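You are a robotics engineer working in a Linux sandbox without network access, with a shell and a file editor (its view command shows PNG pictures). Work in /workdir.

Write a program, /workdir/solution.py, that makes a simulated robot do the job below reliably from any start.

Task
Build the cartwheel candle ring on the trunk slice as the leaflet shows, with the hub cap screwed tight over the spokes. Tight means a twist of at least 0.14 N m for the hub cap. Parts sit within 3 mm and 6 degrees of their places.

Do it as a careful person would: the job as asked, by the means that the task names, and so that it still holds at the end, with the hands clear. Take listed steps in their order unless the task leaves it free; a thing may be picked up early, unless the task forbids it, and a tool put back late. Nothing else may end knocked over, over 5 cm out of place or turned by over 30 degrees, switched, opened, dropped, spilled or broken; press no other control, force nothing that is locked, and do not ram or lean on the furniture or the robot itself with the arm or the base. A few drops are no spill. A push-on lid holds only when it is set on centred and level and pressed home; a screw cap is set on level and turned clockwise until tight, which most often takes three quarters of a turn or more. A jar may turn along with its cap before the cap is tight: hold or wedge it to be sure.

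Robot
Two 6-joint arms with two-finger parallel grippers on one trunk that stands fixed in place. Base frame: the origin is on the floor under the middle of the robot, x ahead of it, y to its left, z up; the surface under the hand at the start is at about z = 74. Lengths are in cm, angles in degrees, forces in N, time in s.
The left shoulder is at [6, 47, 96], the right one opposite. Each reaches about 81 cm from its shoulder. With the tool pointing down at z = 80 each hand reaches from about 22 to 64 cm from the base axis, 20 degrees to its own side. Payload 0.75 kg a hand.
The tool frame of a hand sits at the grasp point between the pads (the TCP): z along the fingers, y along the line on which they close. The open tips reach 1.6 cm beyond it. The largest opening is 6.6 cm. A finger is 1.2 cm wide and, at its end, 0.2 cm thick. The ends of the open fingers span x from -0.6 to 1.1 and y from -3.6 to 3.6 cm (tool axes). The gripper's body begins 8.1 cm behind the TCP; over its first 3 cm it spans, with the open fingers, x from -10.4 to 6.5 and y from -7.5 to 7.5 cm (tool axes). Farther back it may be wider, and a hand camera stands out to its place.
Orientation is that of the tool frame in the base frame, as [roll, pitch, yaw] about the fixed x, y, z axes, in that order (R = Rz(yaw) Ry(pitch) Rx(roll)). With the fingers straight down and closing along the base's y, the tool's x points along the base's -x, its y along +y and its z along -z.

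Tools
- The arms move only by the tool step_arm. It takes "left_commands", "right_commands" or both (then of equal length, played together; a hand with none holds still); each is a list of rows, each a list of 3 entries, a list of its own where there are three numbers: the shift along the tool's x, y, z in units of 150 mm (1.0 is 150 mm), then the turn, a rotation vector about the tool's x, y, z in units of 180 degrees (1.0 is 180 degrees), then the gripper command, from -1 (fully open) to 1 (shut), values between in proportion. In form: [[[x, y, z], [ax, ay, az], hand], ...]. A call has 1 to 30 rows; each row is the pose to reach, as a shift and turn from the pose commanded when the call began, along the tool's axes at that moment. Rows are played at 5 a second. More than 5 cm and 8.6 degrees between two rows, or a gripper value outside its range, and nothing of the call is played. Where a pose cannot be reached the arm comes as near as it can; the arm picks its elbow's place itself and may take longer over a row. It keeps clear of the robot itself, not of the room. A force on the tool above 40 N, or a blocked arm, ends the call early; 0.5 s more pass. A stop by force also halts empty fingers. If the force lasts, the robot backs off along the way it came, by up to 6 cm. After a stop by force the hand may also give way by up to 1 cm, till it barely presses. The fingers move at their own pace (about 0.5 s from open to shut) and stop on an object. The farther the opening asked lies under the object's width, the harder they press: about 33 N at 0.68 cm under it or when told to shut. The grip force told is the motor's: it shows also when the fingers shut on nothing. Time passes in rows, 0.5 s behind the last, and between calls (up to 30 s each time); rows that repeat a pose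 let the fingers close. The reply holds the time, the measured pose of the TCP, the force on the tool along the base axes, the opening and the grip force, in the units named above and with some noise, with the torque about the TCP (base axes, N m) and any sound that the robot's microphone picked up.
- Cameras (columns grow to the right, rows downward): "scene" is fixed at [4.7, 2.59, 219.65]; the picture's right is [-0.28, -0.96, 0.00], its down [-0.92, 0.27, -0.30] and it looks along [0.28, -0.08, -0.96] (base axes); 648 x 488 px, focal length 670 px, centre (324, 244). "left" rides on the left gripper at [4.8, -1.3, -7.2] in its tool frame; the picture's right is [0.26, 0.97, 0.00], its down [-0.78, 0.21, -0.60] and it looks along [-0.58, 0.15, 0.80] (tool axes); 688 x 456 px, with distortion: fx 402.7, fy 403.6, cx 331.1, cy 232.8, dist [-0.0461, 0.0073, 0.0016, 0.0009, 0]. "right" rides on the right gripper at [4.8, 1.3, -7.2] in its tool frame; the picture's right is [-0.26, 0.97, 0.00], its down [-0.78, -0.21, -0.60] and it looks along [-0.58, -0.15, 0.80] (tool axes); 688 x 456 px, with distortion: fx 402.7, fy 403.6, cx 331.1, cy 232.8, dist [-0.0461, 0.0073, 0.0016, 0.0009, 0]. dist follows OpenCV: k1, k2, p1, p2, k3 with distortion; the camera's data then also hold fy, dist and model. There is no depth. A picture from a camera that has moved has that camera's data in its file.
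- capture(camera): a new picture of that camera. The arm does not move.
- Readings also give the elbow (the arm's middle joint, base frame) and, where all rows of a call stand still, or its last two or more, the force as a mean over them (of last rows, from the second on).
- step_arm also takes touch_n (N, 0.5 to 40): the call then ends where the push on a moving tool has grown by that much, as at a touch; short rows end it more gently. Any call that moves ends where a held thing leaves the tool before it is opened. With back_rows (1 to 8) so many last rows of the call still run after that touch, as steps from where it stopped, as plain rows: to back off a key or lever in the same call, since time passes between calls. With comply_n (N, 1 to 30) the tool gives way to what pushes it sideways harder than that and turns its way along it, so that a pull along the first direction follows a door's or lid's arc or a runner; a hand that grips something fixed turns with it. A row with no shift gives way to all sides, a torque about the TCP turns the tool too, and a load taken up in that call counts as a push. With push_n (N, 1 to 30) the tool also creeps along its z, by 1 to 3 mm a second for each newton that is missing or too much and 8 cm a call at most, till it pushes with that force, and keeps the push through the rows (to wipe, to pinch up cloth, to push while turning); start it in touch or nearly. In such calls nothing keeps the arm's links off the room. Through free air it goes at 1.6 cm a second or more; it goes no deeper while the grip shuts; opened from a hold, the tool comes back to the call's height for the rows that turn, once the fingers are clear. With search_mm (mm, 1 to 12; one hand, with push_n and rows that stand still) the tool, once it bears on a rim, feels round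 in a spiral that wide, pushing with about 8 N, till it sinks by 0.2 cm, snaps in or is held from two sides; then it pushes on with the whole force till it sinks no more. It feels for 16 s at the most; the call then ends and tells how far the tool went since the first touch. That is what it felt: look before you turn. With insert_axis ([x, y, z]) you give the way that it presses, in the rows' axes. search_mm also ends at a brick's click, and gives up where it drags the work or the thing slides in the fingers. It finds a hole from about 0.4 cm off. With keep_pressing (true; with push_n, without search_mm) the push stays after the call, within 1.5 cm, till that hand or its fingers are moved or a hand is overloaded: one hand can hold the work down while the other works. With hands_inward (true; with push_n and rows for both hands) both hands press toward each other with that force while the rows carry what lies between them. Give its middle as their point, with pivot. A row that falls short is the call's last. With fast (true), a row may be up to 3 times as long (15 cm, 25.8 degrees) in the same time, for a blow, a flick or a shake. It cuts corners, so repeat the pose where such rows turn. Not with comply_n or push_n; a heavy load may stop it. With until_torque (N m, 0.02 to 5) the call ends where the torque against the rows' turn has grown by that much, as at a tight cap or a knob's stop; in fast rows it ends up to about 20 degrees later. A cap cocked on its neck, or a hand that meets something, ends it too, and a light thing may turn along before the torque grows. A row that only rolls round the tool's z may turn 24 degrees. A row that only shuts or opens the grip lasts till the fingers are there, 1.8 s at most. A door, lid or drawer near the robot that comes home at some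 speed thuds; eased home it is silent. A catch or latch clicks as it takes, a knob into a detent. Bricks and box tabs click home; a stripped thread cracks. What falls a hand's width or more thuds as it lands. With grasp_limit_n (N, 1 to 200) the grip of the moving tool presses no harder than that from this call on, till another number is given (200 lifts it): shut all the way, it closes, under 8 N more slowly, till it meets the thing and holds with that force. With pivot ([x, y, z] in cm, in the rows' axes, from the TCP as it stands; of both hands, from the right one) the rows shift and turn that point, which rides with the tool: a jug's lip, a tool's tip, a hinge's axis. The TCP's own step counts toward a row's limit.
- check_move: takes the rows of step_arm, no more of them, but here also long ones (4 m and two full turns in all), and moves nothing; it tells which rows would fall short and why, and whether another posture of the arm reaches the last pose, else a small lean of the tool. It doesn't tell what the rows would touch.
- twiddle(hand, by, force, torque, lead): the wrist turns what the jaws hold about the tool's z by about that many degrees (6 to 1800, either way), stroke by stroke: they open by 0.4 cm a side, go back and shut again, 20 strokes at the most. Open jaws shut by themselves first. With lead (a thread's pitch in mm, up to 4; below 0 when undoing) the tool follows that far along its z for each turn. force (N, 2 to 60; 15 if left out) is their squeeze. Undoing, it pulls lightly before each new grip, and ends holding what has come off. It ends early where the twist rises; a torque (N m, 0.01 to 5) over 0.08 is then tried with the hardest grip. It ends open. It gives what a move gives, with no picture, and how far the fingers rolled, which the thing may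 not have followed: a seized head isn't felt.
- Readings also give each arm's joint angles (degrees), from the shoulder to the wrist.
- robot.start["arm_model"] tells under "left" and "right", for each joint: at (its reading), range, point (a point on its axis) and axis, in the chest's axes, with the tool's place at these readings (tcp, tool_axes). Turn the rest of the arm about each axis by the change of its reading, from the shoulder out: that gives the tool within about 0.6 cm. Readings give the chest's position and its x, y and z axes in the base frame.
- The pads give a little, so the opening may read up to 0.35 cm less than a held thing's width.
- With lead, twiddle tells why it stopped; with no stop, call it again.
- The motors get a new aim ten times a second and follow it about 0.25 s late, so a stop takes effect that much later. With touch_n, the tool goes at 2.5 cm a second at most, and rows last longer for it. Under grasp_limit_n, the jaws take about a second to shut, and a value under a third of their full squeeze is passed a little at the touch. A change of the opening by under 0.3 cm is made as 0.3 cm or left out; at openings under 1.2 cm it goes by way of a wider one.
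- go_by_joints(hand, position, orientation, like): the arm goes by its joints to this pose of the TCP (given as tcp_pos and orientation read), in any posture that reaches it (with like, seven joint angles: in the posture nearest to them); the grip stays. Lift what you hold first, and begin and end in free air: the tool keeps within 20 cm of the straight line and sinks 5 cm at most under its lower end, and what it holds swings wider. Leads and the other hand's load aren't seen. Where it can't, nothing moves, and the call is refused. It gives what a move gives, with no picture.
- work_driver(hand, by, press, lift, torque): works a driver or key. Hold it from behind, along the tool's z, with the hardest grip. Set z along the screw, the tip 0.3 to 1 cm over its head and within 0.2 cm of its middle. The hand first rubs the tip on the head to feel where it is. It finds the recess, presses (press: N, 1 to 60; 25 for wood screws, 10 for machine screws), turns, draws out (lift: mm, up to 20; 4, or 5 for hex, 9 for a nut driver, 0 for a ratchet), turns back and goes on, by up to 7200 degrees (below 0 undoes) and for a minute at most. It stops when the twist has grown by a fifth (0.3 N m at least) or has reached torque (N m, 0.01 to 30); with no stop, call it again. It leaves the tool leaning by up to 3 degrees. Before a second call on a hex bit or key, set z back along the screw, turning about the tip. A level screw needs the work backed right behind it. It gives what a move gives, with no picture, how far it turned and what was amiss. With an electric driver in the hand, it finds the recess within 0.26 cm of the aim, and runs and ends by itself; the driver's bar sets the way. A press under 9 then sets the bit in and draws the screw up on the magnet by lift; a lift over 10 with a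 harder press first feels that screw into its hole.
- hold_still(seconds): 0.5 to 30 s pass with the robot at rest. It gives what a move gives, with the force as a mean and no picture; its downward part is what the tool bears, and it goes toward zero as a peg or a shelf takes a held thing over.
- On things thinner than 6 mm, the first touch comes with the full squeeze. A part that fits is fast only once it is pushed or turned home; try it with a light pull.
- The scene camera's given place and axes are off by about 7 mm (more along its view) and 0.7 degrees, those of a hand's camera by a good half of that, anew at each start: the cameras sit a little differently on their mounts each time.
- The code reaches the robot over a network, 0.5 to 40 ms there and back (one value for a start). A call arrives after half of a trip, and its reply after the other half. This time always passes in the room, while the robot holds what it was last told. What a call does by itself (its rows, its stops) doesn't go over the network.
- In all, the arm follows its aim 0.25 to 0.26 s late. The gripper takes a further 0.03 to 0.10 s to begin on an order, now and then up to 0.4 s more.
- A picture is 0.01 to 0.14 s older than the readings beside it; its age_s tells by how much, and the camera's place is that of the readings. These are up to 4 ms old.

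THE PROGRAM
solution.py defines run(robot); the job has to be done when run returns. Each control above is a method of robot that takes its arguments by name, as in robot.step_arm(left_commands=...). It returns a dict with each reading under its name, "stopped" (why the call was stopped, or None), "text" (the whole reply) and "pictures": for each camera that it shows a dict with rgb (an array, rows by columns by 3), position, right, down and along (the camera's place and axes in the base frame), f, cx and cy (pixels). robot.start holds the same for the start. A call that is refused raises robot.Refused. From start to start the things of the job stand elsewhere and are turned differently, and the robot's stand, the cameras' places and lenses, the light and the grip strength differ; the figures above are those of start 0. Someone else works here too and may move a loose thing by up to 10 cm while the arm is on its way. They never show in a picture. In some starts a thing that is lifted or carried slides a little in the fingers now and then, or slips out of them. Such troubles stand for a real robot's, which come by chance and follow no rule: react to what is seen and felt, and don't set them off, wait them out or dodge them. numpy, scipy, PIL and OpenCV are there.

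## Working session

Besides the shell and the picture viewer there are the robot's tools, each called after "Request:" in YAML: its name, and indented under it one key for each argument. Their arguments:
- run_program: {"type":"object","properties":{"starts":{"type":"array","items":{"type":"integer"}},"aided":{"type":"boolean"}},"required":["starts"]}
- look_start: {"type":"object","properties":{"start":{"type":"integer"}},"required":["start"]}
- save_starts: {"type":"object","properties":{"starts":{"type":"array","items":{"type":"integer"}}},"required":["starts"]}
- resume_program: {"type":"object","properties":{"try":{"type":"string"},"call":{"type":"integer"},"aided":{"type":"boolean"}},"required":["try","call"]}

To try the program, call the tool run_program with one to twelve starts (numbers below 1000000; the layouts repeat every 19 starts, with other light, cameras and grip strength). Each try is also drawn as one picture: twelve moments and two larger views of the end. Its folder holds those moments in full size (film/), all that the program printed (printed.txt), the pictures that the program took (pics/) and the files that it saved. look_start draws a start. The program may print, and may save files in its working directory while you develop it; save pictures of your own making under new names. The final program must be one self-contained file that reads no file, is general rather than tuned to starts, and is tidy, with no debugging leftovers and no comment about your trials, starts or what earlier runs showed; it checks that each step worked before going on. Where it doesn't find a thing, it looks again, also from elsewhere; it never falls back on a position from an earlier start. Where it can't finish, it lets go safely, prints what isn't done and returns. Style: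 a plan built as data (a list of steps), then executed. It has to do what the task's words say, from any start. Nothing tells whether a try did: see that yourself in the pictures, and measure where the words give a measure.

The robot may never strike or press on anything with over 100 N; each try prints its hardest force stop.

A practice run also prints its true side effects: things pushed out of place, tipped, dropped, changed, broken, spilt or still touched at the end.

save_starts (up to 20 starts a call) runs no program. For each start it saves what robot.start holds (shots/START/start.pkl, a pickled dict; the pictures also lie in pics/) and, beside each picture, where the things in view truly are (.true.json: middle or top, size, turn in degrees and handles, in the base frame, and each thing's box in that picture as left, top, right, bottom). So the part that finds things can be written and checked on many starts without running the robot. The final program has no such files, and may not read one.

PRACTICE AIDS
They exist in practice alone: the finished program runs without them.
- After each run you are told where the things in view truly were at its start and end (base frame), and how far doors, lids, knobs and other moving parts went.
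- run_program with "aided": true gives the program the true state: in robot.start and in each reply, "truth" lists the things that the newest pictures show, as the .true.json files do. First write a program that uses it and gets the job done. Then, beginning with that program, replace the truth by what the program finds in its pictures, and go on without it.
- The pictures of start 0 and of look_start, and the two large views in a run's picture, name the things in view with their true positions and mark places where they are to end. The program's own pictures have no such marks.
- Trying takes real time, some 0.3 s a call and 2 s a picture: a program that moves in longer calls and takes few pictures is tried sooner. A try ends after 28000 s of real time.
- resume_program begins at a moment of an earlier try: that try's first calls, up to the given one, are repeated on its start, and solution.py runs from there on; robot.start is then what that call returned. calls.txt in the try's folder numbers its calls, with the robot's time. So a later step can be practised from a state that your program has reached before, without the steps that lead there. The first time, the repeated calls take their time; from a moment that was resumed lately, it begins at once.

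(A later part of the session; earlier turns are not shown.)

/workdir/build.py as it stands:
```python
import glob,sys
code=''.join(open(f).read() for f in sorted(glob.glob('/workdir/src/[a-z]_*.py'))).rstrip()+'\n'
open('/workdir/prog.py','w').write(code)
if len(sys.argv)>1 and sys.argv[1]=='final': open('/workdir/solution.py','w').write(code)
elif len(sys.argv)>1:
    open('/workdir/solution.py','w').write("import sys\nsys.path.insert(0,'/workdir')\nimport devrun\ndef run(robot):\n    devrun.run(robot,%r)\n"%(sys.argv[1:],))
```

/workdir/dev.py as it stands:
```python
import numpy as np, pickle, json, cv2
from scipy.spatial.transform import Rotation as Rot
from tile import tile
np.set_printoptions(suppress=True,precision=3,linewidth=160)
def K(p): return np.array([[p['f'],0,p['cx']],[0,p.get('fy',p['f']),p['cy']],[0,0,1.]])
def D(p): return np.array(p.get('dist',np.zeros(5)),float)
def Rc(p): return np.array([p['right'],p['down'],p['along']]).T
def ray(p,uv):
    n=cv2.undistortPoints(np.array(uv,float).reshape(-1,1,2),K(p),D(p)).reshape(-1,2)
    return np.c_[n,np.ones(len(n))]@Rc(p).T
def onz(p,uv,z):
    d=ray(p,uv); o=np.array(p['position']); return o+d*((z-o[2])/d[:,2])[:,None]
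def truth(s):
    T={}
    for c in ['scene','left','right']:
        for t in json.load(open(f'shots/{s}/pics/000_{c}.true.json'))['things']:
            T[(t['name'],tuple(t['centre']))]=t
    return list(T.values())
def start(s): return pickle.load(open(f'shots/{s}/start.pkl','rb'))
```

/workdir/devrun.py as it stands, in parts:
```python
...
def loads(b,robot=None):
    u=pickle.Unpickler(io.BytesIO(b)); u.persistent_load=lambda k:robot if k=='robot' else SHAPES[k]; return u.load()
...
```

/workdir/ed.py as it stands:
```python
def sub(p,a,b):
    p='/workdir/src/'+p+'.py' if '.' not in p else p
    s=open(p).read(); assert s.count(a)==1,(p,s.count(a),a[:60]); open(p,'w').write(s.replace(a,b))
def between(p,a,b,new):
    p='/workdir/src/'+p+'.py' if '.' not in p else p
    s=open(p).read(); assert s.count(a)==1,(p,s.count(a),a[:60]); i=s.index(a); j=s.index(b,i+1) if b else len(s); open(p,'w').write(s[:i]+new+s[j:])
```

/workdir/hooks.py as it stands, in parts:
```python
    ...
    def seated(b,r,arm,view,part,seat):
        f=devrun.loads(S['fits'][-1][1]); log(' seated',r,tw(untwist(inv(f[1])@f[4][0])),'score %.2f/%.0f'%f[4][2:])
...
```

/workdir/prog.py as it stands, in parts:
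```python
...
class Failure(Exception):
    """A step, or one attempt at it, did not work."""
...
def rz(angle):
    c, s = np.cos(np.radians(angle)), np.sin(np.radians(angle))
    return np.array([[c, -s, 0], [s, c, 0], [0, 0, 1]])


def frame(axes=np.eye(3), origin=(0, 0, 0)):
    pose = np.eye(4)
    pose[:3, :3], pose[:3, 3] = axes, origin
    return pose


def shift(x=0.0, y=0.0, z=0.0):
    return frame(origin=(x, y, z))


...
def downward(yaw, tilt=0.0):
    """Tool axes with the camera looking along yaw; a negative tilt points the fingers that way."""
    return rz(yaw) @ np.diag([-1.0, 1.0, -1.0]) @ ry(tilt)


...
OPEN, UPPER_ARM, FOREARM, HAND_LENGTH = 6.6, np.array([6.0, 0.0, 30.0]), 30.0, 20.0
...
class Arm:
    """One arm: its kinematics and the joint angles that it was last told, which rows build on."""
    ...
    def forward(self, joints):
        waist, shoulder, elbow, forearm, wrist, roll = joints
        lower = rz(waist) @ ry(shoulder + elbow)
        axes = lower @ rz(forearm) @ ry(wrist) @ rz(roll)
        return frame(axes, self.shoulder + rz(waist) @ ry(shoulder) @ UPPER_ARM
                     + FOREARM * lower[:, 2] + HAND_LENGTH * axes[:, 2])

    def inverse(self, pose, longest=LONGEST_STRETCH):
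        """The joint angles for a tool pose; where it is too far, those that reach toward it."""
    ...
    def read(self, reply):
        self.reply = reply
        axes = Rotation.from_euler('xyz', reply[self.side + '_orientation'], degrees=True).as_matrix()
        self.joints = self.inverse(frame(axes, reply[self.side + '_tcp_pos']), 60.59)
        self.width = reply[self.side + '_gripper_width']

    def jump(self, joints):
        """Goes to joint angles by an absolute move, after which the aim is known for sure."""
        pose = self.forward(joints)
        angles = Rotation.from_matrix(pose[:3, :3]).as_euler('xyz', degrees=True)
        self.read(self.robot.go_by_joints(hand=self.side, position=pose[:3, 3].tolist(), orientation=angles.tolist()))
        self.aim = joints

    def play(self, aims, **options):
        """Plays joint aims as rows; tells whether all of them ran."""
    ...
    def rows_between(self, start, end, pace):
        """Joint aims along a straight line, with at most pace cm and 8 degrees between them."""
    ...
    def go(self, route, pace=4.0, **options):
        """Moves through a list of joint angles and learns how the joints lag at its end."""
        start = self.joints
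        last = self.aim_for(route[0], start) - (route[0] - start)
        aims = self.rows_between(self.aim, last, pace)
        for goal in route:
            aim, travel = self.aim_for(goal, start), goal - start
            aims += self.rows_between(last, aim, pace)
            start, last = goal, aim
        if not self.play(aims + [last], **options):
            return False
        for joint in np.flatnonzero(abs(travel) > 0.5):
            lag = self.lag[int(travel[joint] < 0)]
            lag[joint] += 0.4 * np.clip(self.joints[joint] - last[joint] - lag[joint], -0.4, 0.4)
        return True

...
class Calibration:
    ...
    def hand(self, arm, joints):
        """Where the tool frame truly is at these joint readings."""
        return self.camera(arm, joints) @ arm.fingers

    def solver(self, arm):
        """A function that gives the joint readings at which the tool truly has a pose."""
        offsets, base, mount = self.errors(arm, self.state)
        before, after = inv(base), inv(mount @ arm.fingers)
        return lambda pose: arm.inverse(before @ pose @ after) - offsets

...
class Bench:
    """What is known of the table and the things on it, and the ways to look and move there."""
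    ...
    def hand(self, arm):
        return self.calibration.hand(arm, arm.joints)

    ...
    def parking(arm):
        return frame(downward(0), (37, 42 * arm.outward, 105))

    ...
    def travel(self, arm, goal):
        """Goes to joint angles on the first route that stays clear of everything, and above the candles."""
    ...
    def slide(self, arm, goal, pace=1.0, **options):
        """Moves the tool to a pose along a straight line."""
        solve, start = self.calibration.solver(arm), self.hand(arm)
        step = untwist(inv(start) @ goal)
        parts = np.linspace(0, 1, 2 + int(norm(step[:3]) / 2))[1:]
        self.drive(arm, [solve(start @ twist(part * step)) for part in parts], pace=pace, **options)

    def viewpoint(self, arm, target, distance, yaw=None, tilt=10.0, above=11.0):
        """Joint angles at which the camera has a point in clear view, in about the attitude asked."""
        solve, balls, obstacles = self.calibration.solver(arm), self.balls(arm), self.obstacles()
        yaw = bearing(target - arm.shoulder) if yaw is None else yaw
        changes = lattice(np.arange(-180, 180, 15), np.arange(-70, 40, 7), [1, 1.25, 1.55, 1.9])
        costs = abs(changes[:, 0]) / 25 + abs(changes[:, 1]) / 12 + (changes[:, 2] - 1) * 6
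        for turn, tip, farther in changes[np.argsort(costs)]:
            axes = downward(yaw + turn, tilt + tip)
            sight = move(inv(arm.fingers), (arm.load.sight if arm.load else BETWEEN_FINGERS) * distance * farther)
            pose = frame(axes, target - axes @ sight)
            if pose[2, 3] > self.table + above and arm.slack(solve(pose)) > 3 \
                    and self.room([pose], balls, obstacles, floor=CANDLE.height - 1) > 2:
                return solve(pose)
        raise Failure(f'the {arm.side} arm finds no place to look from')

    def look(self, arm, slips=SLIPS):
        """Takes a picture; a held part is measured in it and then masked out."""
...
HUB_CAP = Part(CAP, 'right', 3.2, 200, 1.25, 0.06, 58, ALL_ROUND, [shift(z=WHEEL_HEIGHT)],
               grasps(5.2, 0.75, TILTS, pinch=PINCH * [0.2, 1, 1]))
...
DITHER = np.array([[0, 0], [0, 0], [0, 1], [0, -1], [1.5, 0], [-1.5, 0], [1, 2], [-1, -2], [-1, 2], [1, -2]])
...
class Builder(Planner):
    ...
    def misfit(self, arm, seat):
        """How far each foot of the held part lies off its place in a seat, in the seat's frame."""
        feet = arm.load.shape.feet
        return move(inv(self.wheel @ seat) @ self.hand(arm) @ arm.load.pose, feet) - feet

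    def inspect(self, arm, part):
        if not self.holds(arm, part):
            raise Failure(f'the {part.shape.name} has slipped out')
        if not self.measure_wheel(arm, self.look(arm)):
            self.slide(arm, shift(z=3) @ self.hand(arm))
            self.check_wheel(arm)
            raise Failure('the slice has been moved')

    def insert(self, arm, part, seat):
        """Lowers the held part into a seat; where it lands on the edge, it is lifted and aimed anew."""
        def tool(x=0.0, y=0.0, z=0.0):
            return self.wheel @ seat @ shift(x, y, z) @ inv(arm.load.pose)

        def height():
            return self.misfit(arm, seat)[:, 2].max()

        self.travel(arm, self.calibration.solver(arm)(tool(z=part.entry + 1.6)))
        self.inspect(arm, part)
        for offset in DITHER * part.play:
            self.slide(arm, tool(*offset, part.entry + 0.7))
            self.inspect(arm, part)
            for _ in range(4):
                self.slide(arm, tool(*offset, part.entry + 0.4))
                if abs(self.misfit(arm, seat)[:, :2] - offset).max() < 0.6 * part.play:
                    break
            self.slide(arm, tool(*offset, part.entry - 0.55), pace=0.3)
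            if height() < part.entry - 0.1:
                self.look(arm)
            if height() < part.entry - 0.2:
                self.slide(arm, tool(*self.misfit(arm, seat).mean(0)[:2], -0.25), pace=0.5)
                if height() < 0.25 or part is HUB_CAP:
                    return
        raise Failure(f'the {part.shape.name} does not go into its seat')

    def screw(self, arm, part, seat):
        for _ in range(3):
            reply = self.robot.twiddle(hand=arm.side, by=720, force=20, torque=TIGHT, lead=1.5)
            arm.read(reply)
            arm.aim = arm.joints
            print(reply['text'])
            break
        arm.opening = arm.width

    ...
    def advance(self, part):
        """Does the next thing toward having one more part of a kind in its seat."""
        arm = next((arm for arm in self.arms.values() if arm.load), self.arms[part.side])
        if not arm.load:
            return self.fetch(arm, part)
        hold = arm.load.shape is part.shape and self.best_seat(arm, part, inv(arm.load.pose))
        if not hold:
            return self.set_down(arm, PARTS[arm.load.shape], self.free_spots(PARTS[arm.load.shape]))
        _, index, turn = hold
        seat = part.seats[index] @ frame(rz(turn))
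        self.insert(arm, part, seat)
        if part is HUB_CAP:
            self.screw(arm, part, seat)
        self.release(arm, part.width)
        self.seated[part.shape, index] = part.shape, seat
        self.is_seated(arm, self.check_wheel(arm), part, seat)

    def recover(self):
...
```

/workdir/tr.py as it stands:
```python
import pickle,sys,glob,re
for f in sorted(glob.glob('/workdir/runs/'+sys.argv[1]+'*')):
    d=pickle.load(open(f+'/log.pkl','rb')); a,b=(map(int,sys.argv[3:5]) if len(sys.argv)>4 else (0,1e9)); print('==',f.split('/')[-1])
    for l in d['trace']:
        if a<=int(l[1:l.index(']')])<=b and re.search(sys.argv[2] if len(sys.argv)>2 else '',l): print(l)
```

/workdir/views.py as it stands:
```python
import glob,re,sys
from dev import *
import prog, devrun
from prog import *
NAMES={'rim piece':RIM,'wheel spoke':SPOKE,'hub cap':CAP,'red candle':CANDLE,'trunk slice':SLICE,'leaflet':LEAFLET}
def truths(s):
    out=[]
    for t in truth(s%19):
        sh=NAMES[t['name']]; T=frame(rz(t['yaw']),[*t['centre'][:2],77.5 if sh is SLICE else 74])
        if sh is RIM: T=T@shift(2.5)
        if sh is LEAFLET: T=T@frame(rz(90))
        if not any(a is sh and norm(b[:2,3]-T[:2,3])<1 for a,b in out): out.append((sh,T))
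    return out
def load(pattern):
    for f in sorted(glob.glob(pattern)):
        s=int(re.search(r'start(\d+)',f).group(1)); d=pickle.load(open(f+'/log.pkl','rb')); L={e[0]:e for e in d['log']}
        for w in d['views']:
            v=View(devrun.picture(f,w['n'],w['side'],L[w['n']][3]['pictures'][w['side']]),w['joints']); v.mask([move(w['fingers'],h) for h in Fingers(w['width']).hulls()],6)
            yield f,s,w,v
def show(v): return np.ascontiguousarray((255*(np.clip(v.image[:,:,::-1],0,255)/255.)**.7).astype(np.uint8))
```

Request:
run_program:
  starts: [2]

```text
start 2: the program ran to its end; ended at 254 s after 162 calls; force stops 0; side effects: none; picture: runs/017_start2/film.png
truly, at the start (base frame, cm): trunk slice middle [38.0, 6.3, 77.5], turned 178.0 degrees; rim piece middle [27.4, 41.2, 76.0], turned -176.0 degrees; red candle middle [26.6, -20.2, 77.6], turned 134.0 degrees; rim piece middle [38.5, 39.5, 76.0], turned -3.0 degrees; red candle middle [51.0, -33.3, 77.6], turned -99.0 degrees; rim piece middle [53.8, 36.2, 76.0], turned -19.0 degrees; red candle middle [34.1, -28.7, 77.6], turned 142.0 degrees; wheel spoke middle [39.5, -13.8, 74.6], turned 9.0 degrees; wheel spoke middle [40.6, -36.2, 74.6], turned -168.0 degrees; wheel spoke middle [52.3, -14.7, 74.6], turned 151.0 degrees; wheel spoke middle [62.8, -37.7, 74.6], turned -122.0 degrees; wheel spoke middle [41.1, -23.7, 74.6], turned -16.0 degrees; wheel spoke middle [54.3, -28.4, 74.6], turned 168.0 degrees; hub cap middle [27.5, -46.0, 75.3], turned 6.0 degrees; leaflet middle [74.6, 10.3, 87.3], turned -87.0 degrees
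truly, at the end (base frame, cm): trunk slice middle [38.0, 6.3, 77.5], turned 178.0 degrees; rim piece middle [27.4, 41.2, 76.0], turned -176.0 degrees; red candle middle [26.6, -20.2, 77.6], turned 134.0 degrees; rim piece middle [38.5, 39.5, 76.0], turned -3.0 degrees; red candle middle [51.0, -33.3, 77.6], turned -99.0 degrees; rim piece middle [53.8, 36.2, 76.0], turned -19.0 degrees; red candle middle [34.1, -28.7, 77.6], turned 142.0 degrees; wheel spoke middle [39.5, -13.8, 74.6], turned 9.0 degrees; wheel spoke middle [40.6, -36.2, 74.6], turned -168.0 degrees; wheel spoke middle [52.3, -14.7, 74.6], turned 151.0 degrees; wheel spoke middle [62.8, -37.7, 74.6], turned -122.0 degrees; wheel spoke middle [41.1, -23.7, 74.6], turned -16.0 degrees; wheel spoke middle [54.3, -28.4, 74.6], turned 168.0 degrees; hub cap middle [27.5, -46.0, 75.3], turned 6.0 degrees; leaflet middle [74.6, 10.3, 87.3], turned -87.0 degrees
```

```bash
cd /workdir && python3 - <<'EOF'
import pickle,numpy as np,collections
np.set_printoptions(suppress=True,precision=2,linewidth=200,sign=' ',floatmode='fixed')
from prog import rz
o=pickle.load(open('runs/017_start2/exp.pkl','rb'))
R=rz(62).T
g=collections.defaultdict(list)
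for tag,goal,aim,q,e in o: g[tag].append(np.r_[R@e,q-aim])
for t,v in g.items(): v=np.array(v); print(t,'mean',v.mean(0)[:3],'sd',v.std(0)[:3],'lag',v.mean(0)[3:],'sd',v.std(0)[3:])
lag=np.array([x[3:] for t,v in g.items() if t[1] in (1,2,3) for x in v]); print(np.corrcoef(lag.T))
for tag,goal,aim,q,e in o[:25]: print(tag,R@e,q-aim)
EOF
```

```text
(0, 'top') mean [-0.05 -0.01 -0.06] sd [ 0.10  0.10  0.14] lag [ 0.04  1.56  0.83  0.14 -0.08  0.05] sd [ 0.15  0.69  0.43  0.09  0.33  0.25]
(0, 0) mean [-0.06  0.05 -0.13] sd [ 0.09  0.09  0.15] lag [-0.02  0.67  0.61  0.20  0.02 -0.11] sd [ 0.19  0.88  0.38  0.14  0.28  0.24]
(0, 1) mean [-0.05  0.03 -0.10] sd [ 0.08  0.08  0.22] lag [-0.00  0.76  0.63  0.11  0.11 -0.01] sd [ 0.07  0.66  0.51  0.08  0.32  0.11]
(0, 2) mean [ 0.08  0.03  0.12] sd [ 0.12  0.09  0.22] lag [-0.00  0.73  0.45  0.08  0.11 -0.01] sd [ 0.07  0.39  0.38  0.11  0.26  0.12]
(0, 3) mean [ 0.06  0.02  0.19] sd [ 0.09  0.09  0.40] lag [ 0.01  0.56  0.41  0.04  0.07  0.00] sd [ 0.08  0.17  0.41  0.09  0.27  0.13]
(1, 'top') mean [ 0.00  0.04 -0.01] sd [ 0.15  0.11  0.15] lag [ 0.03  1.63  0.89  0.06 -0.33  0.01] sd [ 0.14  0.89  0.85  0.11  0.37  0.25]
(1, 0) mean [ 0.02  0.03 -0.01] sd [ 0.07  0.10  0.14] lag [ 0.06  0.84  0.58  0.04 -0.06  0.09] sd [ 0.18  0.95  0.85  0.19  0.51  0.22]
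(1, 1) mean [ 0.01  0.04 -0.02] sd [ 0.16  0.06  0.38] lag [ 0.00  0.92  0.46  0.11  0.01 -0.00] sd [ 0.07  0.69  0.43  0.07  0.24  0.11]
(1, 2) mean [-0.06  0.04 -0.09] sd [ 0.08  0.07  0.47] lag [ 0.00  1.02  0.46  0.11  0.14  0.01] sd [ 0.06  0.49  0.34  0.08  0.19  0.10]
(1, 3) mean [ 0.05  0.03  0.09] sd [ 0.10  0.06  0.42] lag [ 0.01  0.92  0.46  0.05  0.04  0.04] sd [ 0.05  0.60  0.20  0.07  0.20  0.09]
(2, 'top') mean [-0.05  0.05  0.06] sd [ 0.10  0.08  0.17] lag [-0.02  1.46  1.23  0.06 -0.29 -0.11] sd [ 0.14  0.74  0.26  0.12  0.25  0.24]
(2, 0) mean [-0.08  0.02 -0.21] sd [ 0.07  0.02  0.28] lag [ 0.06  0.23  0.66  0.02 -0.06 -0.02] sd [ 0.11  0.25  0.36  0.11  0.34  0.23]
(2, 1) mean [-0.06  0.02 -0.16] sd [ 0.07  0.03  0.14] lag [-0.02  0.50  0.45  0.10  0.26 -0.05] sd [ 0.03  0.24  0.46  0.08  0.34  0.09]
(2, 2) mean [ 0.04  0.01 -0.05] sd [ 0.10  0.04  0.13] lag [-0.00  0.67  0.23  0.05  0.33 -0.05] sd [ 0.04  0.18  0.40  0.07  0.28  0.10]
(2, 3) mean [ 0.05  0.03  0.02] sd [ 0.06  0.04  0.11] lag [ 0.01  0.64  0.26  0.07  0.17 -0.03] sd [ 0.04  0.17  0.27  0.07  0.25  0.10]
(3, 'top') mean [ 0.07 -0.06 -0.00] sd [ 0.09  0.10  0.09] lag [-0.03  1.23  1.01  0.17 -0.33  0.00] sd [ 0.08  1.14  0.58  0.13  0.43  0.23]
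(3, 0) mean [-0.02 -0.03 -0.07] sd [ 0.11  0.09  0.21] lag [-0.11  0.60  0.42  0.14  0.07 -0.17] sd [ 0.13  0.75  0.42  0.15  0.29  0.17]
(3, 1) mean [-0.05  0.01 -0.18] sd [ 0.04  0.07  0.08] lag [-0.02  0.76  0.46  0.10  0.13 -0.05] sd [ 0.05  0.56  0.19  0.10  0.16  0.12]
(3, 2) mean [ 0.01  0.03  0.04] sd [ 0.08  0.06  0.20] lag [-0.01  0.84  0.23  0.12  0.36 -0.04] sd [ 0.05  0.34  0.32  0.10  0.22  0.11]
(3, 3) mean [-0.01  0.03 -0.07] sd [ 0.11  0.05  0.37] lag [-0.00  0.84  0.35  0.09  0.22 -0.03] sd [ 0.04  0.14  0.36  0.11  0.36  0.09]
[[ 1.00  0.13 -0.19  0.07 -0.05  0.71]
 [ 0.13  1.00 -0.18 -0.26 -0.00  0.11]
 [-0.19 -0.18  1.00 -0.14 -0.79 -0.18]
 [ 0.07 -0.26 -0.14  1.00  0.11  0.12]
 [-0.05 -0.00 -0.79  0.11  1.00 -0.02]
 [ 0.71  0.11 -0.18  0.12 -0.02  1.00]]
(0, 'top') [-0.19 -0.11  0.13] [-0.05  1.68  0.22 -0.00  0.57  0.01]
(0, 0) [-0.20 -0.05 -0.22] [-0.25 -0.13  1.08  0.39 -0.15 -0.34]
(0, 1) [-0.14 -0.05 -0.36] [-0.10  0.12  1.31  0.13 -0.11 -0.12]
(0, 2) [ 0.19 -0.07  0.13] [-0.10  0.21  0.90  0.06 -0.18 -0.20]
(0, 3) [ 0.14 -0.07  0.28] [-0.09  0.30  0.19  0.03  0.24 -0.19]
(1, 'top') [-0.36 -0.01  0.05] [ 0.07  1.09  2.57 -0.02 -1.03 -0.26]
(1, 0) [-0.09  0.09 -0.18] [ 0.07 -0.47  2.37  0.05 -0.90  0.08]
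(1, 1) [ 0.33  0.09 -0.08] [ 0.03  0.78  0.19  0.17  0.26  0.01]
(1, 2) [-0.19  0.08 -1.15] [ 0.03  1.84  0.43  0.14  0.09  0.01]
(1, 3) [-0.03  0.03 -0.43] [ 0.02  2.44  0.12  0.03  0.30  0.02]
(2, 'top') [-0.23  0.15  0.24] [ 0.08  1.66  1.48 -0.04 -0.14 -0.18]
(2, 0) [-0.14 -0.02 -0.39] [ 0.04  0.32  0.17  0.02  0.52 -0.15]
(2, 1) [-0.04 -0.01 -0.18] [-0.07  0.60 -0.01  0.16  0.74 -0.18]
(2, 2) [ 0.17 -0.04  0.14] [-0.09  0.65 -0.37  0.16  0.66 -0.21]
(2, 3) [ 0.06 -0.01 -0.06] [-0.07  0.48  0.06  0.16  0.02 -0.19]
(3, 'top') [ 0.08 -0.20 -0.04] [-0.11  0.25  1.03  0.31 -0.38 -0.05]
(3, 0) [ 0.03 -0.12 -0.06] [-0.29  1.00  0.19  0.31  0.22 -0.37]
(3, 1) [-0.04 -0.06 -0.06] [-0.10  0.79  0.68  0.11 -0.16 -0.11]
(3, 2) [-0.03 -0.06  0.22] [-0.10  0.64  0.54  0.10  0.15 -0.11]
(3, 3) [ 0.11 -0.05  0.09] [-0.09  0.97 -0.24  0.10  0.62 -0.10]
(0, 'top') [-0.23 -0.10 -0.13] [-0.20  1.92  0.46  0.12 -0.05 -0.27]
(0, 0) [-0.15  0.07 -0.11] [-0.13 -0.19  1.13 -0.00 -0.16 -0.23]
(0, 1) [-0.18  0.07 -0.38] [ 0.01  0.18  1.18  0.20  0.16 -0.02]
(0, 2) [ 0.28  0.06  0.09] [ 0.01  0.56  0.30  0.16  0.28 -0.02]
(0, 3) [-0.13  0.04 -0.47] [ 0.02  0.64  1.06  0.07 -0.35  0.01]
```

```bash
cd /workdir && cat > exp1.py <<'EOF'
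import sys
sys.path.insert(0,'/workdir')
import pickle, prog
from prog import *
def run(robot):
    arm=Arm(robot,'right'); out=[]; l=Arm(robot,'left'); l.jump(l.inverse(Bench.parking(l)))
    base=frame(downward(70),(32,2,88))
    def to(z,o=(0,0)): return arm.inverse(shift(*o,z)@base)
    def rec(tag): out.append((tag,arm.aim.copy(),arm.joints.copy(),(arm.forward(arm.joints)-base)[:3,3],arm.reply['t']))
    def hold(s=.5): arm.read(robot.hold_still(seconds=s))
    arm.jump(to(4)); rec('jump')
    for rows,name in ((1,'one'),(6,'six')):
        for rep in range(6):
            arm.play([to(2),to(4),to(4)]); 
            arm.play([to(z) for z in np.linspace(4,0,rows+1)[1:]]); rec(name)
            if rep<2:
                for k in range(3): hold(); rec(' hold')
    for k in range(4): arm.play([arm.aim]); rec('same')
    for k in range(10): arm.play([to(-.002*(k+1))]); rec('tiny')
    for k in range(6): arm.play([to(-.02-.002*(j%2)) for j in range(10)]); rec('tiny10')
    for k in range(14): arm.play([to(-.02-.15*(k+1))]); rec('.15')
    for k in range(8): arm.jump(to(3)); arm.jump(to(0)); rec('jump')
    pickle.dump(out,open('exp.pkl','wb'))
EOF
cp exp1.py solution.py
```

```text
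(no output)
```

Request:
run_program:
  starts: [2]

```text
start 2: the program ran to its end; ended at 92 s after 88 calls; force stops 0; side effects: none; picture: runs/018_start2/film.png
truly, at the start (base frame, cm): trunk slice middle [38.0, 6.3, 77.5], turned 178.0 degrees; rim piece middle [27.4, 41.2, 76.0], turned -176.0 degrees; red candle middle [26.6, -20.2, 77.6], turned 134.0 degrees; rim piece middle [38.5, 39.5, 76.0], turned -3.0 degrees; red candle middle [51.0, -33.3, 77.6], turned -99.0 degrees; rim piece middle [53.8, 36.2, 76.0], turned -19.0 degrees; red candle middle [34.1, -28.7, 77.6], turned 142.0 degrees; wheel spoke middle [39.5, -13.8, 74.6], turned 9.0 degrees; wheel spoke middle [40.6, -36.2, 74.6], turned -168.0 degrees; wheel spoke middle [52.3, -14.7, 74.6], turned 151.0 degrees; wheel spoke middle [62.8, -37.7, 74.6], turned -122.0 degrees; wheel spoke middle [41.1, -23.7, 74.6], turned -16.0 degrees; wheel spoke middle [54.3, -28.4, 74.6], turned 168.0 degrees; hub cap middle [27.5, -46.0, 75.3], turned 6.0 degrees; leaflet middle [74.6, 10.3, 87.3], turned -87.0 degrees
truly, at the end (base frame, cm): trunk slice middle [38.0, 6.3, 77.5], turned 178.0 degrees; rim piece middle [27.4, 41.2, 76.0], turned -176.0 degrees; red candle middle [26.6, -20.2, 77.6], turned 134.0 degrees; rim piece middle [38.5, 39.5, 76.0], turned -3.0 degrees; red candle middle [51.0, -33.3, 77.6], turned -99.0 degrees; rim piece middle [53.8, 36.2, 76.0], turned -19.0 degrees; red candle middle [34.1, -28.7, 77.6], turned 142.0 degrees; wheel spoke middle [39.5, -13.8, 74.6], turned 9.0 degrees; wheel spoke middle [40.6, -36.2, 74.6], turned -168.0 degrees; wheel spoke middle [52.3, -14.7, 74.6], turned 151.0 degrees; wheel spoke middle [62.8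, -37.7, 74.6], turned -122.0 degrees; wheel spoke middle [41.1, -23.7, 74.6], turned -16.0 degrees; wheel spoke middle [54.3, -28.4, 74.6], turned 168.0 degrees; hub cap middle [27.5, -46.0, 75.3], turned 6.0 degrees; leaflet middle [74.6, 10.3, 87.3], turned -87.0 degrees
```

```bash
cd /workdir && python3 - <<'EOF'
import pickle,numpy as np,collections
np.set_printoptions(suppress=True,precision=2,linewidth=200,sign=' ',floatmode='fixed')
from prog import rz
o=pickle.load(open('runs/018_start2/exp.pkl','rb'))
R=rz(62).T
for tag,aim,q,e,t in o: print('%-6s'%tag,R@e,q-aim,'%.1f'%t)
EOF
```

```text
jump   [-0.24  0.18  3.12] [ 0.21  0.69  0.41 -0.06  0.10  0.11] 3.2
one    [-0.31  0.04 -0.42] [ 0.05  0.19  0.46 -0.03  0.25 -0.05] 5.1
 hold  [-0.33  0.03 -0.53] [ 0.04  0.19  0.67 -0.03  0.04 -0.06] 6.1
 hold  [-0.35  0.03 -0.55] [ 0.04  0.16  0.76 -0.03 -0.02 -0.05] 7.1
 hold  [-0.35  0.03 -0.58] [ 0.04  0.25  0.66 -0.04  0.09 -0.05] 8.1
one    [-0.52  0.05 -0.83] [ 0.09  0.28  1.10 -0.10  0.02  0.00] 9.9
 hold  [-0.55  0.03 -0.95] [ 0.06  0.28  1.33 -0.10 -0.21 -0.02] 10.9
 hold  [-0.56  0.02 -0.96] [ 0.06  0.26  1.39 -0.10 -0.25 -0.02] 11.9
 hold  [-0.56  0.02 -0.97] [ 0.06  0.26  1.40 -0.10 -0.26 -0.02] 12.9
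one    [-0.45 -0.00 -0.72] [ 0.02  0.23  0.96 -0.07  0.01 -0.07] 14.7
one    [-0.30  0.02 -0.35] [ 0.07  0.20  0.31 -0.13  0.38 -0.01] 16.6
one    [-0.26 -0.00 -0.43] [ 0.04  0.33  0.21 -0.13  0.35 -0.04] 18.5
one    [-0.17  0.01 -0.23] [ 0.05  0.49 -0.46 -0.13  0.87 -0.03] 20.3
six    [-0.07 -0.00 -0.42] [ 0.04  0.87 -0.82 -0.13  0.84 -0.04] 23.1
 hold  [-0.08 -0.01 -0.45] [ 0.04  0.86 -0.74 -0.13  0.77 -0.04] 24.1
 hold  [-0.08 -0.01 -0.46] [ 0.03  0.84 -0.68 -0.13  0.73 -0.05] 25.1
 hold  [-0.09 -0.02 -0.49] [ 0.03  0.93 -0.79 -0.14  0.85 -0.05] 26.2
six    [-0.23 -0.01 -0.70] [ 0.02  0.94 -0.39 -0.08  0.76 -0.07] 29.0
 hold  [-0.24 -0.01 -0.75] [ 0.01  0.93 -0.29 -0.08  0.66 -0.07] 30.0
 hold  [-0.26 -0.02 -0.78] [ 0.00  0.90 -0.17 -0.08  0.57 -0.08] 31.0
 hold  [-0.27 -0.02 -0.79] [ 0.01  0.86 -0.08 -0.08  0.52 -0.08] 32.0
six    [-0.13 -0.01 -0.49] [ 0.04  0.83 -0.60 -0.14  0.76 -0.04] 34.8
six    [-0.17 -0.02 -0.61] [ 0.03  0.77 -0.25 -0.14  0.47 -0.05] 37.6
six    [-0.21 -0.01 -0.52] [ 0.04  0.61 -0.13 -0.14  0.51 -0.04] 40.6
six    [-0.12 -0.01 -0.44] [ 0.04  0.73 -0.51 -0.13  0.67 -0.04] 43.4
same   [-0.12 -0.03 -0.50] [ 0.01  0.76 -0.45 -0.13  0.58 -0.07] 44.1
same   [-0.13 -0.03 -0.52] [ 0.01  0.74 -0.38 -0.13  0.53 -0.07] 44.8
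same   [-0.13 -0.03 -0.54] [ 0.01  0.75 -0.36 -0.13  0.50 -0.07] 45.5
same   [-0.14 -0.04 -0.55] [ 0.01  0.83 -0.48 -0.14  0.65 -0.07] 46.2
tiny   [-0.15 -0.04 -0.57] [ 0.01  0.81 -0.42 -0.14  0.60 -0.07] 47.0
tiny   [-0.15 -0.04 -0.59] [ 0.01  0.82 -0.40 -0.14  0.57 -0.07] 47.7
tiny   [-0.17 -0.01 -0.61] [ 0.04  0.77 -0.28 -0.14  0.49 -0.04] 48.4
tiny   [-0.17 -0.01 -0.62] [ 0.04  0.78 -0.27 -0.14  0.48 -0.04] 49.1
tiny   [-0.17 -0.01 -0.64] [ 0.04  0.76 -0.20 -0.14  0.43 -0.04] 49.8
tiny   [-0.17 -0.01 -0.66] [ 0.04  0.87 -0.37 -0.15  0.59 -0.04] 50.5
tiny   [-0.17 -0.04 -0.66] [ 0.02  0.87 -0.37 -0.16  0.59 -0.06] 51.2
tiny   [-0.17 -0.04 -0.68] [ 0.02  0.88 -0.35 -0.16  0.57 -0.06] 51.9
tiny   [-0.18 -0.04 -0.69] [ 0.01  0.86 -0.30 -0.16  0.53 -0.06] 52.6
tiny   [-0.18 -0.04 -0.70] [ 0.01  0.86 -0.29 -0.16  0.52 -0.06] 53.4
tiny10 [-0.21 -0.02 -0.77] [ 0.04  0.92 -0.28 -0.17  0.54 -0.03] 55.9
tiny10 [-0.21 -0.02 -0.81] [ 0.04  0.92 -0.19 -0.17  0.46 -0.04] 58.4
tiny10 [-0.22 -0.05 -0.84] [ 0.01  0.91 -0.11 -0.17  0.39 -0.07] 60.9
tiny10 [-0.24 -0.05 -0.88] [ 0.02  0.99 -0.18 -0.18  0.48 -0.05] 63.4
tiny10 [-0.25 -0.06 -0.89] [ 0.01  0.94 -0.08 -0.18  0.42 -0.06] 65.9
tiny10 [-0.25 -0.06 -0.91] [ 0.01  0.95 -0.05 -0.18  0.39 -0.06] 68.4
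.15    [-0.25 -0.06 -0.92] [ 0.01  0.89 -0.21 -0.18  0.61 -0.06] 69.2
.15    [-0.25 -0.06 -0.92] [ 0.01  0.83 -0.38 -0.18  0.84 -0.06] 69.9
.15    [-0.23 -0.06 -1.16] [-0.01  0.85 -0.25 -0.17  0.59 -0.08] 70.6
.15    [-0.24 -0.05 -1.22] [ 0.01  0.76 -0.26 -0.17  0.69 -0.06] 71.3
.15    [-0.13 -0.05 -1.25] [-0.00  0.73 -0.43 -0.13  0.60 -0.08] 72.0
.15    [-0.17 -0.06 -1.48] [-0.00  0.85 -0.51 -0.16  0.75 -0.08] 72.7
.15    [-0.11 -0.05 -1.50] [-0.00  0.77 -0.61 -0.13  0.73 -0.08] 73.4
.15    [-0.26 -0.07 -1.91] [-0.01  0.79 -0.14 -0.17  0.54 -0.08] 74.2
.15    [-0.20 -0.07 -1.93] [-0.02  0.69 -0.21 -0.14  0.51 -0.10] 75.0
.15    [-0.18 -0.06 -2.03] [-0.01  0.72 -0.36 -0.14  0.63 -0.09] 75.7
.15    [-0.22 -0.06 -2.22] [-0.01  0.65 -0.14 -0.14  0.49 -0.08] 76.4
.15    [-0.21 -0.07 -2.34] [-0.02  0.65 -0.20 -0.14  0.54 -0.09] 77.1
.15    [-0.16 -0.08 -2.45] [-0.03  0.67 -0.32 -0.13  0.54 -0.11] 77.8
.15    [-0.17 -0.04 -2.61] [ 0.00  0.75 -0.46 -0.14  0.70 -0.07] 78.5
jump   [-0.26 -0.06 -1.03] [-0.02  1.20 -0.25 -0.11  0.55 -0.10] 80.2
jump   [-0.32 -0.04 -1.12] [ 0.01  1.29 -0.23 -0.14  0.64 -0.07] 81.8
jump   [-0.33 -0.03 -1.12] [ 0.01  1.14  0.05 -0.13  0.41 -0.07] 83.5
jump   [-0.24 -0.04 -0.94] [ 0.03  1.11 -0.25 -0.20  0.53 -0.04] 85.1
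jump   [-0.30 -0.03 -1.05] [ 0.02  1.19 -0.19 -0.13  0.60 -0.06] 86.7
jump   [-0.22 -0.03 -0.87] [ 0.04  1.13 -0.42 -0.20  0.68 -0.03] 88.3
jump   [-0.28 -0.05 -0.94] [ 0.03  1.09 -0.22 -0.21  0.61 -0.04] 90.0
jump   [-0.23 -0.03 -0.90] [ 0.04  1.11 -0.34 -0.20  0.61 -0.03] 91.6
```

```bash
cd /workdir && cat > tq.py <<'EOF'
from views import *
d=pickle.load(open('runs/015_start2/log.pkl','rb')); L={e[0]:e for e in d['log']}
b=devrun.loads(d['checks'][150],None); arm=b.arms['right']
np.set_printoptions(suppress=True,precision=2,linewidth=200,sign=' ',floatmode='fixed')
G=pickle.load(open('tmp/go.pkl','rb'))
print(L[168][3]['text'][:600]); print({k:v for k,v in L[168][3].items() if k.startswith('right')})
for n,side,s,goal,a0,a1,q,lag in G:
    if 209<=n<=251:
        r=L[n][3]; w=np.r_[r['right_contact_force'],r['right_torque']]; T=arm.forward(q); J=[]
        for k in range(6):
            T2=arm.forward(q+1e-3*np.eye(6)[k]); J.append(np.r_[(T2-T)[:3,3]/100,Rotation.from_matrix(T2[:3,:3]@T[:3,:3].T).as_rotvec()]/np.radians(1e-3))
        print(n,'lag',(q-a1)[[0,1,2,4]],'tau',(np.array(J)@w)[[0,1,2,4]],'q-read',(q-np.delete(r['right_joint angles'],2))[[0,1,2,4]])
EOF
python3 tq.py
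```

```text
t: 210.6
left_tcp_pos: [36.6, 42.17, 105.24]
left_orientation: [179.9, 0.1, 179.9]
left_contact_force: [3.7, -0.3, -0.1]
left_torque: [0.01, -0.08, 0.0]
left_gripper_width: 3.95
left_grip_force: 0.1
left_joint angles: [9.0, -9.4, 0.0, 102.0, -0.1, 87.4, 8.9]
left_elbow: [7.01, 46.79, 126.59]
right_tcp_pos: [34.13, -1.31, 81.59]
right_orientation: [-179.8, -1.8, -121.9]
right_contact_force: [0.7, -0.8, -5.0]
right_torque: [0.32, -0.09, 0.0]
right_gripper_width: 1.08
right_grip_force: 33.3
right_joint angles: [58.5, 47.5, 0.0, 62.7, -0.2, 71.7, 0.3]
right_elbow: [19.71, -24.7, 111.89]
right join
{'right_tcp_pos': [34.13, -1.31, 81.59], 'right_orientation': [-179.8, -1.8, -121.9], 'right_contact_force': [0.7, -0.8, -5.0], 'right_torque': [0.32, -0.09, 0.0], 'right_gripper_width': 1.08, 'right_grip_force': 33.3, 'right_joint angles': [58.5, 47.5, 0.0, 62.7, -0.2, 71.7, 0.3], 'right_elbow': [19.71, -24.7, 111.89], "right joints allow a turn about the tool's z of": [170.0, -170.0]}
209 lag [ 0.12  0.07  1.30 -0.39] tau [-0.06  1.28  3.90  2.87] q-read [-0.03 -0.14  0.10 -0.02]
211 lag [ 0.13  0.17  1.15 -0.11] tau [-0.19  1.05  3.64  2.96] q-read [ 0.00 -0.18  0.21 -0.09]
212 lag [ 0.00  1.90  0.69 -0.30] tau [ 0.40 -0.64 -4.54 -3.70] q-read [-0.02 -0.07 -0.04  0.06]
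213 lag [ 0.03  1.77  0.75 -0.27] tau [ 0.13  1.38 -0.59 -1.39] q-read [-0.02 -0.07  0.09 -0.04]
214 lag [ 0.02  0.46  0.61  0.02] tau [ 0.29  1.49  3.94  2.77] q-read [-0.02 -0.09 -0.03  0.03]
215 lag [ 0.02 -0.22 -0.01  0.78] tau [ 0.32 -8.29 -4.85 -0.25] q-read [-0.03 -0.10  0.16  0.02]
216 lag [ 0.02  2.16  0.97 -0.48] tau [-0.06  2.59  0.08 -1.36] q-read [-0.03 -0.07  0.08 -0.04]
218 lag [ 0.07  0.20  1.06 -0.46] tau [ 0.19  0.55  2.70  2.03] q-read [-0.07 -0.14  0.14 -0.02]
219 lag [ 0.10  2.20  0.30 -0.19] tau [ 0.01 -0.07 -4.22 -3.88] q-read [ 0.06 -0.08  0.13  0.04]
220 lag [ 0.07  1.42  0.76 -0.07] tau [ 0.11  0.45 -0.98 -0.96] q-read [ 0.03 -0.12  0.11 -0.02]
221 lag [ 0.02  0.56  0.23 -0.31] tau [ 0.29 -2.38 -1.73 -0.41] q-read [-0.02 -0.11  0.16 -0.07]
222 lag [-0.01  0.07  0.10  0.59] tau [ 0.29 -3.52  1.54  3.12] q-read [ 0.03 -0.13  0.15 -0.05]
224 lag [ 0.07  2.32 -0.07  0.26] tau [ 0.48  0.01 -4.30 -3.72] q-read [ 0.01 -0.22  0.23 -0.18]
226 lag [ 0.01  0.40  0.54  0.10] tau [-0.53  1.75  4.18  2.79] q-read [ 0.03 -0.14  0.16 -0.11]
227 lag [ 0.06  2.52 -0.43  0.41] tau [-0.02 -0.59 -4.25 -3.43] q-read [ 0.05 -0.10  0.07  0.03]
228 lag [-0.00  2.02  0.54 -0.20] tau [ 0.31 -0.92 -4.89 -3.79] q-read [-0.00 -0.19  0.10 -0.08]
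229 lag [ 0.01  0.49  0.99 -0.57] tau [-0.49  0.95  3.59  2.65] q-read [-0.01 -0.15  0.17 -0.04]
230 lag [ 0.04 -0.30  0.17  0.38] tau [ 0.20 -8.24 -4.79 -0.23] q-read [ 0.01 -0.16  0.18 -0.07]
231 lag [ 0.00  2.04  1.09 -0.69] tau [ 0.42  1.79 -0.75 -1.69] q-read [-0.03 -0.13  0.04 -0.03]
233 lag [ 0.06  0.15  0.68 -0.33] tau [-0.10 -2.50 -1.78 -0.24] q-read [-0.02 -0.11  0.14 -0.01]
234 lag [ 0.05  2.09  1.08 -0.29] tau [ 0.24  2.55  0.62 -0.82] q-read [-0.02 -0.08  0.09 -0.04]
235 lag [ 0.03  2.09  0.90  0.04] tau [ 0.61  1.89 -0.87 -1.61] q-read [-0.05 -0.23  0.18 -0.04]
236 lag [ 0.04  0.03  1.02 -0.54] tau [ 0.01 -0.12  2.79  2.31] q-read [-0.05 -0.13  0.17 -0.06]
237 lag [-0.02  0.09  0.41  0.82] tau [ 0.13 -4.85 -1.29  1.34] q-read [-0.01 -0.08  0.09 -0.04]
239 lag [-0.20  2.15  0.03  0.12] tau [ 0.60 -0.27 -4.23 -3.41] q-read [ 0.07 -0.05  0.10  0.06]
241 lag [-0.25  0.00  0.72 -0.23] tau [-0.51 -1.98 -1.35 -0.22] q-read [ 0.03 -0.18  0.20 -0.06]
242 lag [-0.20  0.15  1.40 -0.43] tau [-0.36  0.70  3.63  2.65] q-read [-0.02 -0.13  0.16  0.03]
243 lag [-0.17  2.10  0.97 -0.11] tau [-0.17  2.99  0.85 -0.61] q-read [ 0.01 -0.17  0.18 -0.06]
244 lag [-0.19  1.41  0.81 -0.50] tau [ 0.37 -1.63 -4.44 -2.98] q-read [-0.01 -0.12  0.09  0.00]
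245 lag [-0.16 -0.58  1.27  0.07] tau [-0.29 -3.59  2.30  3.51] q-read [ 0.02 -0.15  0.14  0.00]
246 lag [-0.20  1.78  1.24 -0.92] tau [ 0.37  1.19 -2.33 -2.75] q-read [ 0.02 -0.12  0.23 -0.06]
248 lag [ 0.06 -0.04  1.34 -0.69] tau [ 0.30 -1.98 -0.94  0.05] q-read [ 0.07 -0.12  0.13 -0.02]
249 lag [-0.00  1.47  0.63 -0.01] tau [ 0.19  2.12  2.51  1.07] q-read [-0.00 -0.22  0.21 -0.05]
250 lag [-0.11  1.48  0.52 -0.12] tau [ 0.91 -0.75 -2.68 -1.84] q-read [ 0.01 -0.09  0.08  0.02]
251 lag [-0.12  2.07  0.98 -0.34] tau [ 0.24  3.18  1.22 -0.54] q-read [ 0.03 -0.07  0.06  0.12]
```

```bash
cd /workdir && cat > e1.py <<'EOF'
from ed import *
sub('d_arm','lag[joint] += 0.4 * np.clip(','lag[joint] += 0.25 * np.clip(')
sub('e_bench','''    def viewpoint(self''','''    def push_on(self, arm, step, pace):
        """Carries a move on by a step, from the aim and not from the readings: the joints keep their lag."""
        solve, start = self.calibration.solver(arm), self.hand(arm)
        aim = arm.aim + solve(shift(*step) @ start) - solve(start)
        if not arm.play(arm.rows_between(arm.aim, aim, pace) + [aim]):
            raise Failure(f'the {arm.side} arm was stopped: {arm.reply["stopped"]}')

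    def viewpoint(self''')
between('g_handling','''        self.travel(arm, self.calibration.solver(arm)(tool(z=part.entry + 1.6)))''','    def screw(','''        self.travel(arm, self.calibration.solver(arm)(tool(z=part.entry + 1.8)))
        self.inspect(arm, part)
        for offset in DITHER * part.play:
            self.slide(arm, tool(*offset, part.entry + 1.1))
            self.inspect(arm, part)
            for leeway in (1.5, 2, 3):
                self.slide(arm, tool(*offset, part.entry + 0.4), pace=0.2)
                miss = self.misfit(arm, seat)[:, :2] - offset
                if abs(miss).max() < leeway * part.play or leeway == 3:
                    break
                self.slide(arm, tool(*offset, part.entry + 1.2))
            self.push_on(arm, (self.wheel @ seat)[:3, :3] @ [*-miss.mean(0) / 2, part.entry - 0.55 - height()], 0.2)
            if height() < part.entry - 0.1:
                self.look(arm)
            if height() < part.entry - 0.2:
                self.push_on(arm, (0, 0, -0.25 - height()), 0.4)
                if height() < 0.25 or part is HUB_CAP:
                    return
        raise Failure(f'the {part.shape.name} does not go into its seat')

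''')
sub('g_handling','''        self.seated[part.shape, index] = part.shape, seat
''','''        self.seated[part.shape, index] = part.shape, seat
        arm.opening = OPEN
''')
EOF
python3 e1.py && python3 build.py resume 015_start2 384 && python3 - <<'EOF'
import pickle
d=pickle.load(open('/workdir/runs/015_start2/log.pkl','rb')); print(sorted(d['checks']))
EOF
```

```text
[150, 186, 198, 259, 272, 299, 323, 357]
```

```bash
cd /workdir && python3 build.py resume 015_start2 357
```

```text
(no output)
```

Request:
resume_program:
  try: "015_start2"
  call: 357

```text
start 2: the program ran to its end; ended at 613 s after 60 calls; force stops 0; side effects: none; picture: runs/019_start2/film.png
truly, at the start (base frame, cm): trunk slice middle [38.0, 6.3, 77.5], turned 178.0 degrees; rim piece middle [27.4, 41.2, 76.0], turned -176.0 degrees; red candle middle [26.6, -20.2, 77.6], turned 134.0 degrees; rim piece middle [38.5, 39.5, 76.0], turned -3.0 degrees; red candle middle [51.0, -33.3, 77.6], turned -99.0 degrees; rim piece middle [53.8, 36.2, 76.0], turned -19.0 degrees; red candle middle [34.1, -28.7, 77.6], turned 142.0 degrees; wheel spoke middle [39.5, -13.8, 74.6], turned 9.0 degrees; wheel spoke middle [40.6, -36.2, 74.6], turned -168.0 degrees; wheel spoke middle [52.3, -14.7, 74.6], turned 151.0 degrees; wheel spoke middle [62.8, -37.7, 74.6], turned -122.0 degrees; wheel spoke middle [41.1, -23.7, 74.6], turned -16.0 degrees; wheel spoke middle [54.3, -28.4, 74.6], turned 168.0 degrees; hub cap middle [27.5, -46.0, 75.3], turned 6.0 degrees; leaflet middle [74.6, 10.3, 87.3], turned -87.0 degrees
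truly, at the end (base frame, cm): trunk slice middle [35.0, 0.3, 77.5], turned 179.0 degrees; rim piece middle [27.0, 5.2, 79.4], turned 149.0 degrees; red candle middle [26.6, -20.2, 77.6], turned 134.0 degrees; rim piece middle [43.1, 4.8, 79.4], turned 29.0 degrees; red candle middle [51.0, -33.3, 77.6], turned -99.0 degrees; rim piece middle [34.8, -9.0, 79.4], turned -91.0 degrees; red candle middle [34.1, -28.7, 77.6], turned 142.0 degrees; wheel spoke middle [31.5, -5.4, 79.0], turned 59.0 degrees; wheel spoke middle [38.5, 6.0, 79.0], turned -122.0 degrees; wheel spoke middle [28.2, 0.5, 79.0], turned 178.0 degrees; wheel spoke middle [41.8, 0.2, 79.0], turned 179.0 degrees; wheel spoke middle [38.2, -5.7, 79.0], turned 119.0 degrees; wheel spoke middle [31.7, 6.4, 79.0], turned 119.0 degrees; hub cap middle [35.0, 0.3, 81.3], turned 87.0 degrees; leaflet middle [74.6, 10.3, 87.3], turned -87.0 degrees
ft_tcp_pos: [36.52, 42.23, 105.4]
left_orientation: [-180.0, 0.4, 179.9]
left_contact_force: [0.0, -0.8, 0.6]
left_mean force: [0.11, 0.1, 0.0]
left_torque: [0.01, 0.02, 0.0]
left_gripper_width: 3.95
left_grip_force: 0.1
left_joint angles: [8.9, -9.7, 0.0, 102.0, 0.0, 87.4, 8.8]
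left_elbow: [6.83, 46.93, 126.6]
right_tcp_pos: [35.23, -0.29, 82.19]
right_orientation: [-178.2, 1.6, 89.1]
right_contact_force: [-2.2, -2.6, -2.5]
right_mean force: [-2.55, -4.81, -2.64]
right_torque: [0.22, -0.09, 0.03]
right_gripper_width: 6.61
right_grip_force: 0.0
right_joint angles: [57.7, 50.9, 0.0, 54.9, 0.8, 76.5, 148.4]
right_elbow: [20.51, -24.2, 110.27]
chest position: [0.01, -0.01, 95.99]
chest axes: [[1.0, 0.0, 0.0], [0.0, 1.0, 0.0], [0.0, 0.0, 1.0]]
fingers rolled: 330.0
strokes: 7
Traceback (most recent call last):
  File "/workdir/devrun.py", line 56, in run
    if args[0]=='resume': hooks.resume(R,args[1],n0,args[3:])
                          ~~~~~~~~~~~~^^^^^^^^^^^^^^^^^^^^^^^
  File "/workdir/hooks.py", line 59, in resume
    execute(b,plan[:int(args[0])] if args else plan)
    ~~~~~~~^^^^^^^^^^^^^^^^^^^^^^^^^^^^^^^^^^^^^^^^^
  File "/workdir/prog.py", line 1543, in execute
    step.action(builder, *step.arguments)
    ~~~~~~~~~~~^^^^^^^^^^^^^^^^^^^^^^^^^^
  File "/workdir/prog.py", line 1517, in fit
    self.advance(part)
    ~~~~~~~~~~~~^^^^^^
  File "/workdir/hooks.py", line 7, in g
    r=f(self,*a,**k)
  File "/workdir/prog.py", line 1485, in advance
    self.release(arm, part.width)
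    ~~~~~~~~~~~~^^^^^^^^^^^^^^^^^
  File "/workdir/prog.py", line 1314, in release
    self.drive(arm, [arm.joints])
    ~~~~~~~~~~^^^^^^^^^^^^^^^^^^^
  File "/workdir/prog.py", line 892, in drive
    if not arm.go(route, **options):
           ~~~~~~^^^^^^^^^^^^^^^^^^
  File "/workdir/prog.py", line 704, in go
    if not self.play(aims + [last], **options):
           ~~~~~~~~~^^^^^^^^^^^^^^^^^^^^^^^^^^
  File "/workdir/prog.py", line 672, in play
    self.read(self.robot.step_arm(**{self.side + '_commands': rows}, **options))
              ~~~~~~~~~~~~~~~~~~~^^^^^^^^^^^^^^^^^^^^^^^^^^^^^^^^^^^^^^^^^^^^^^
  File "/workdir/devrun.py", line 13, in call
    try: r=f(**kw)
           ~^^^^^^
Refused: -1.0030303030303034 is not a number from -1 to 1
calls 417 pics 15 simt 613 real 176 cpu 3
```

```bash
cd /workdir && python3 tr.py 019 | cut -c1-120
```

```text
== 019_start2
[357] checkpoint spoke 8 t 0
[357] pick spoke right [ 55. -28.] tilt -8 cost 3.4 open 3.0 
[365]     settled (0.01 0.07 0.25|0.1 0.2 0.2)
[368]   load 2 w 1.08 (-0.02 -0.00 0.05|0.2 -0.0 0.5) score 0.64/57
[368]  insert at 59
[373]     gap -0.12 0.14 1.37 | -0.12 0.12 1.33 F 2
[375]     gap -0.08 -0.11 1.61 | -0.08 -0.12 1.60 F 4
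[377]     gap -0.03 -0.10 1.74 | -0.03 -0.11 1.77 F 3
[378]     gap 0.02 -0.01 0.98 | 0.02 -0.06 0.99 F 9
[379]   load 2 w 1.08 (-0.01 0.00 -0.06|0.2 -1.3 -0.3) score 0.60/53
[379]     gap 0.03 -0.02 0.97 | 0.03 -0.04 1.19 F 9
[382]     gap -0.09 -0.03 1.36 | -0.09 -0.04 1.35 F 1
[384]     gap -0.01 -0.14 1.65 | -0.01 -0.16 1.66 F 4
[386]     gap -0.11 0.08 1.25 | -0.11 0.06 1.22 F 2
[387]     gap -0.06 0.05 0.76 | -0.06 0.08 0.74 F 1
[388]     gap -0.06 0.05 0.76 | -0.06 0.08 0.74 F 1
[389]     gap 0.01 0.01 0.17 | 0.01 0.02 0.15 F 9
[394] wheel at [ 35.15   0.55  77.32 -60.87]
[394]  seated True (0.07 -0.02 0.00|-0.5 0.3 -0.1) score 0.41/35
[394] checkpoint hub cap 9 t 516
[394] pick hub cap right [ 28. -46.] tilt 0 cost 2.6 open 5.2 
[402]     settled (-0.04 -0.00 0.02|-0.1 -0.1 0.0)
[405]  insert at 56
[407]   load 2 w 3.11 (0.03 0.02 -0.03|-0.1 0.2 -0.0) score 0.27/12
[410]     gap -0.33 -0.06 1.40 F -0
[412]     gap -0.11 -0.05 1.53 F 1
[413]     gap 0.05 -0.05 1.05 F 5
[414]     gap 0.04 -0.05 1.05 F 5
[415]     gap 0.09 -0.04 0.43 F 14
```

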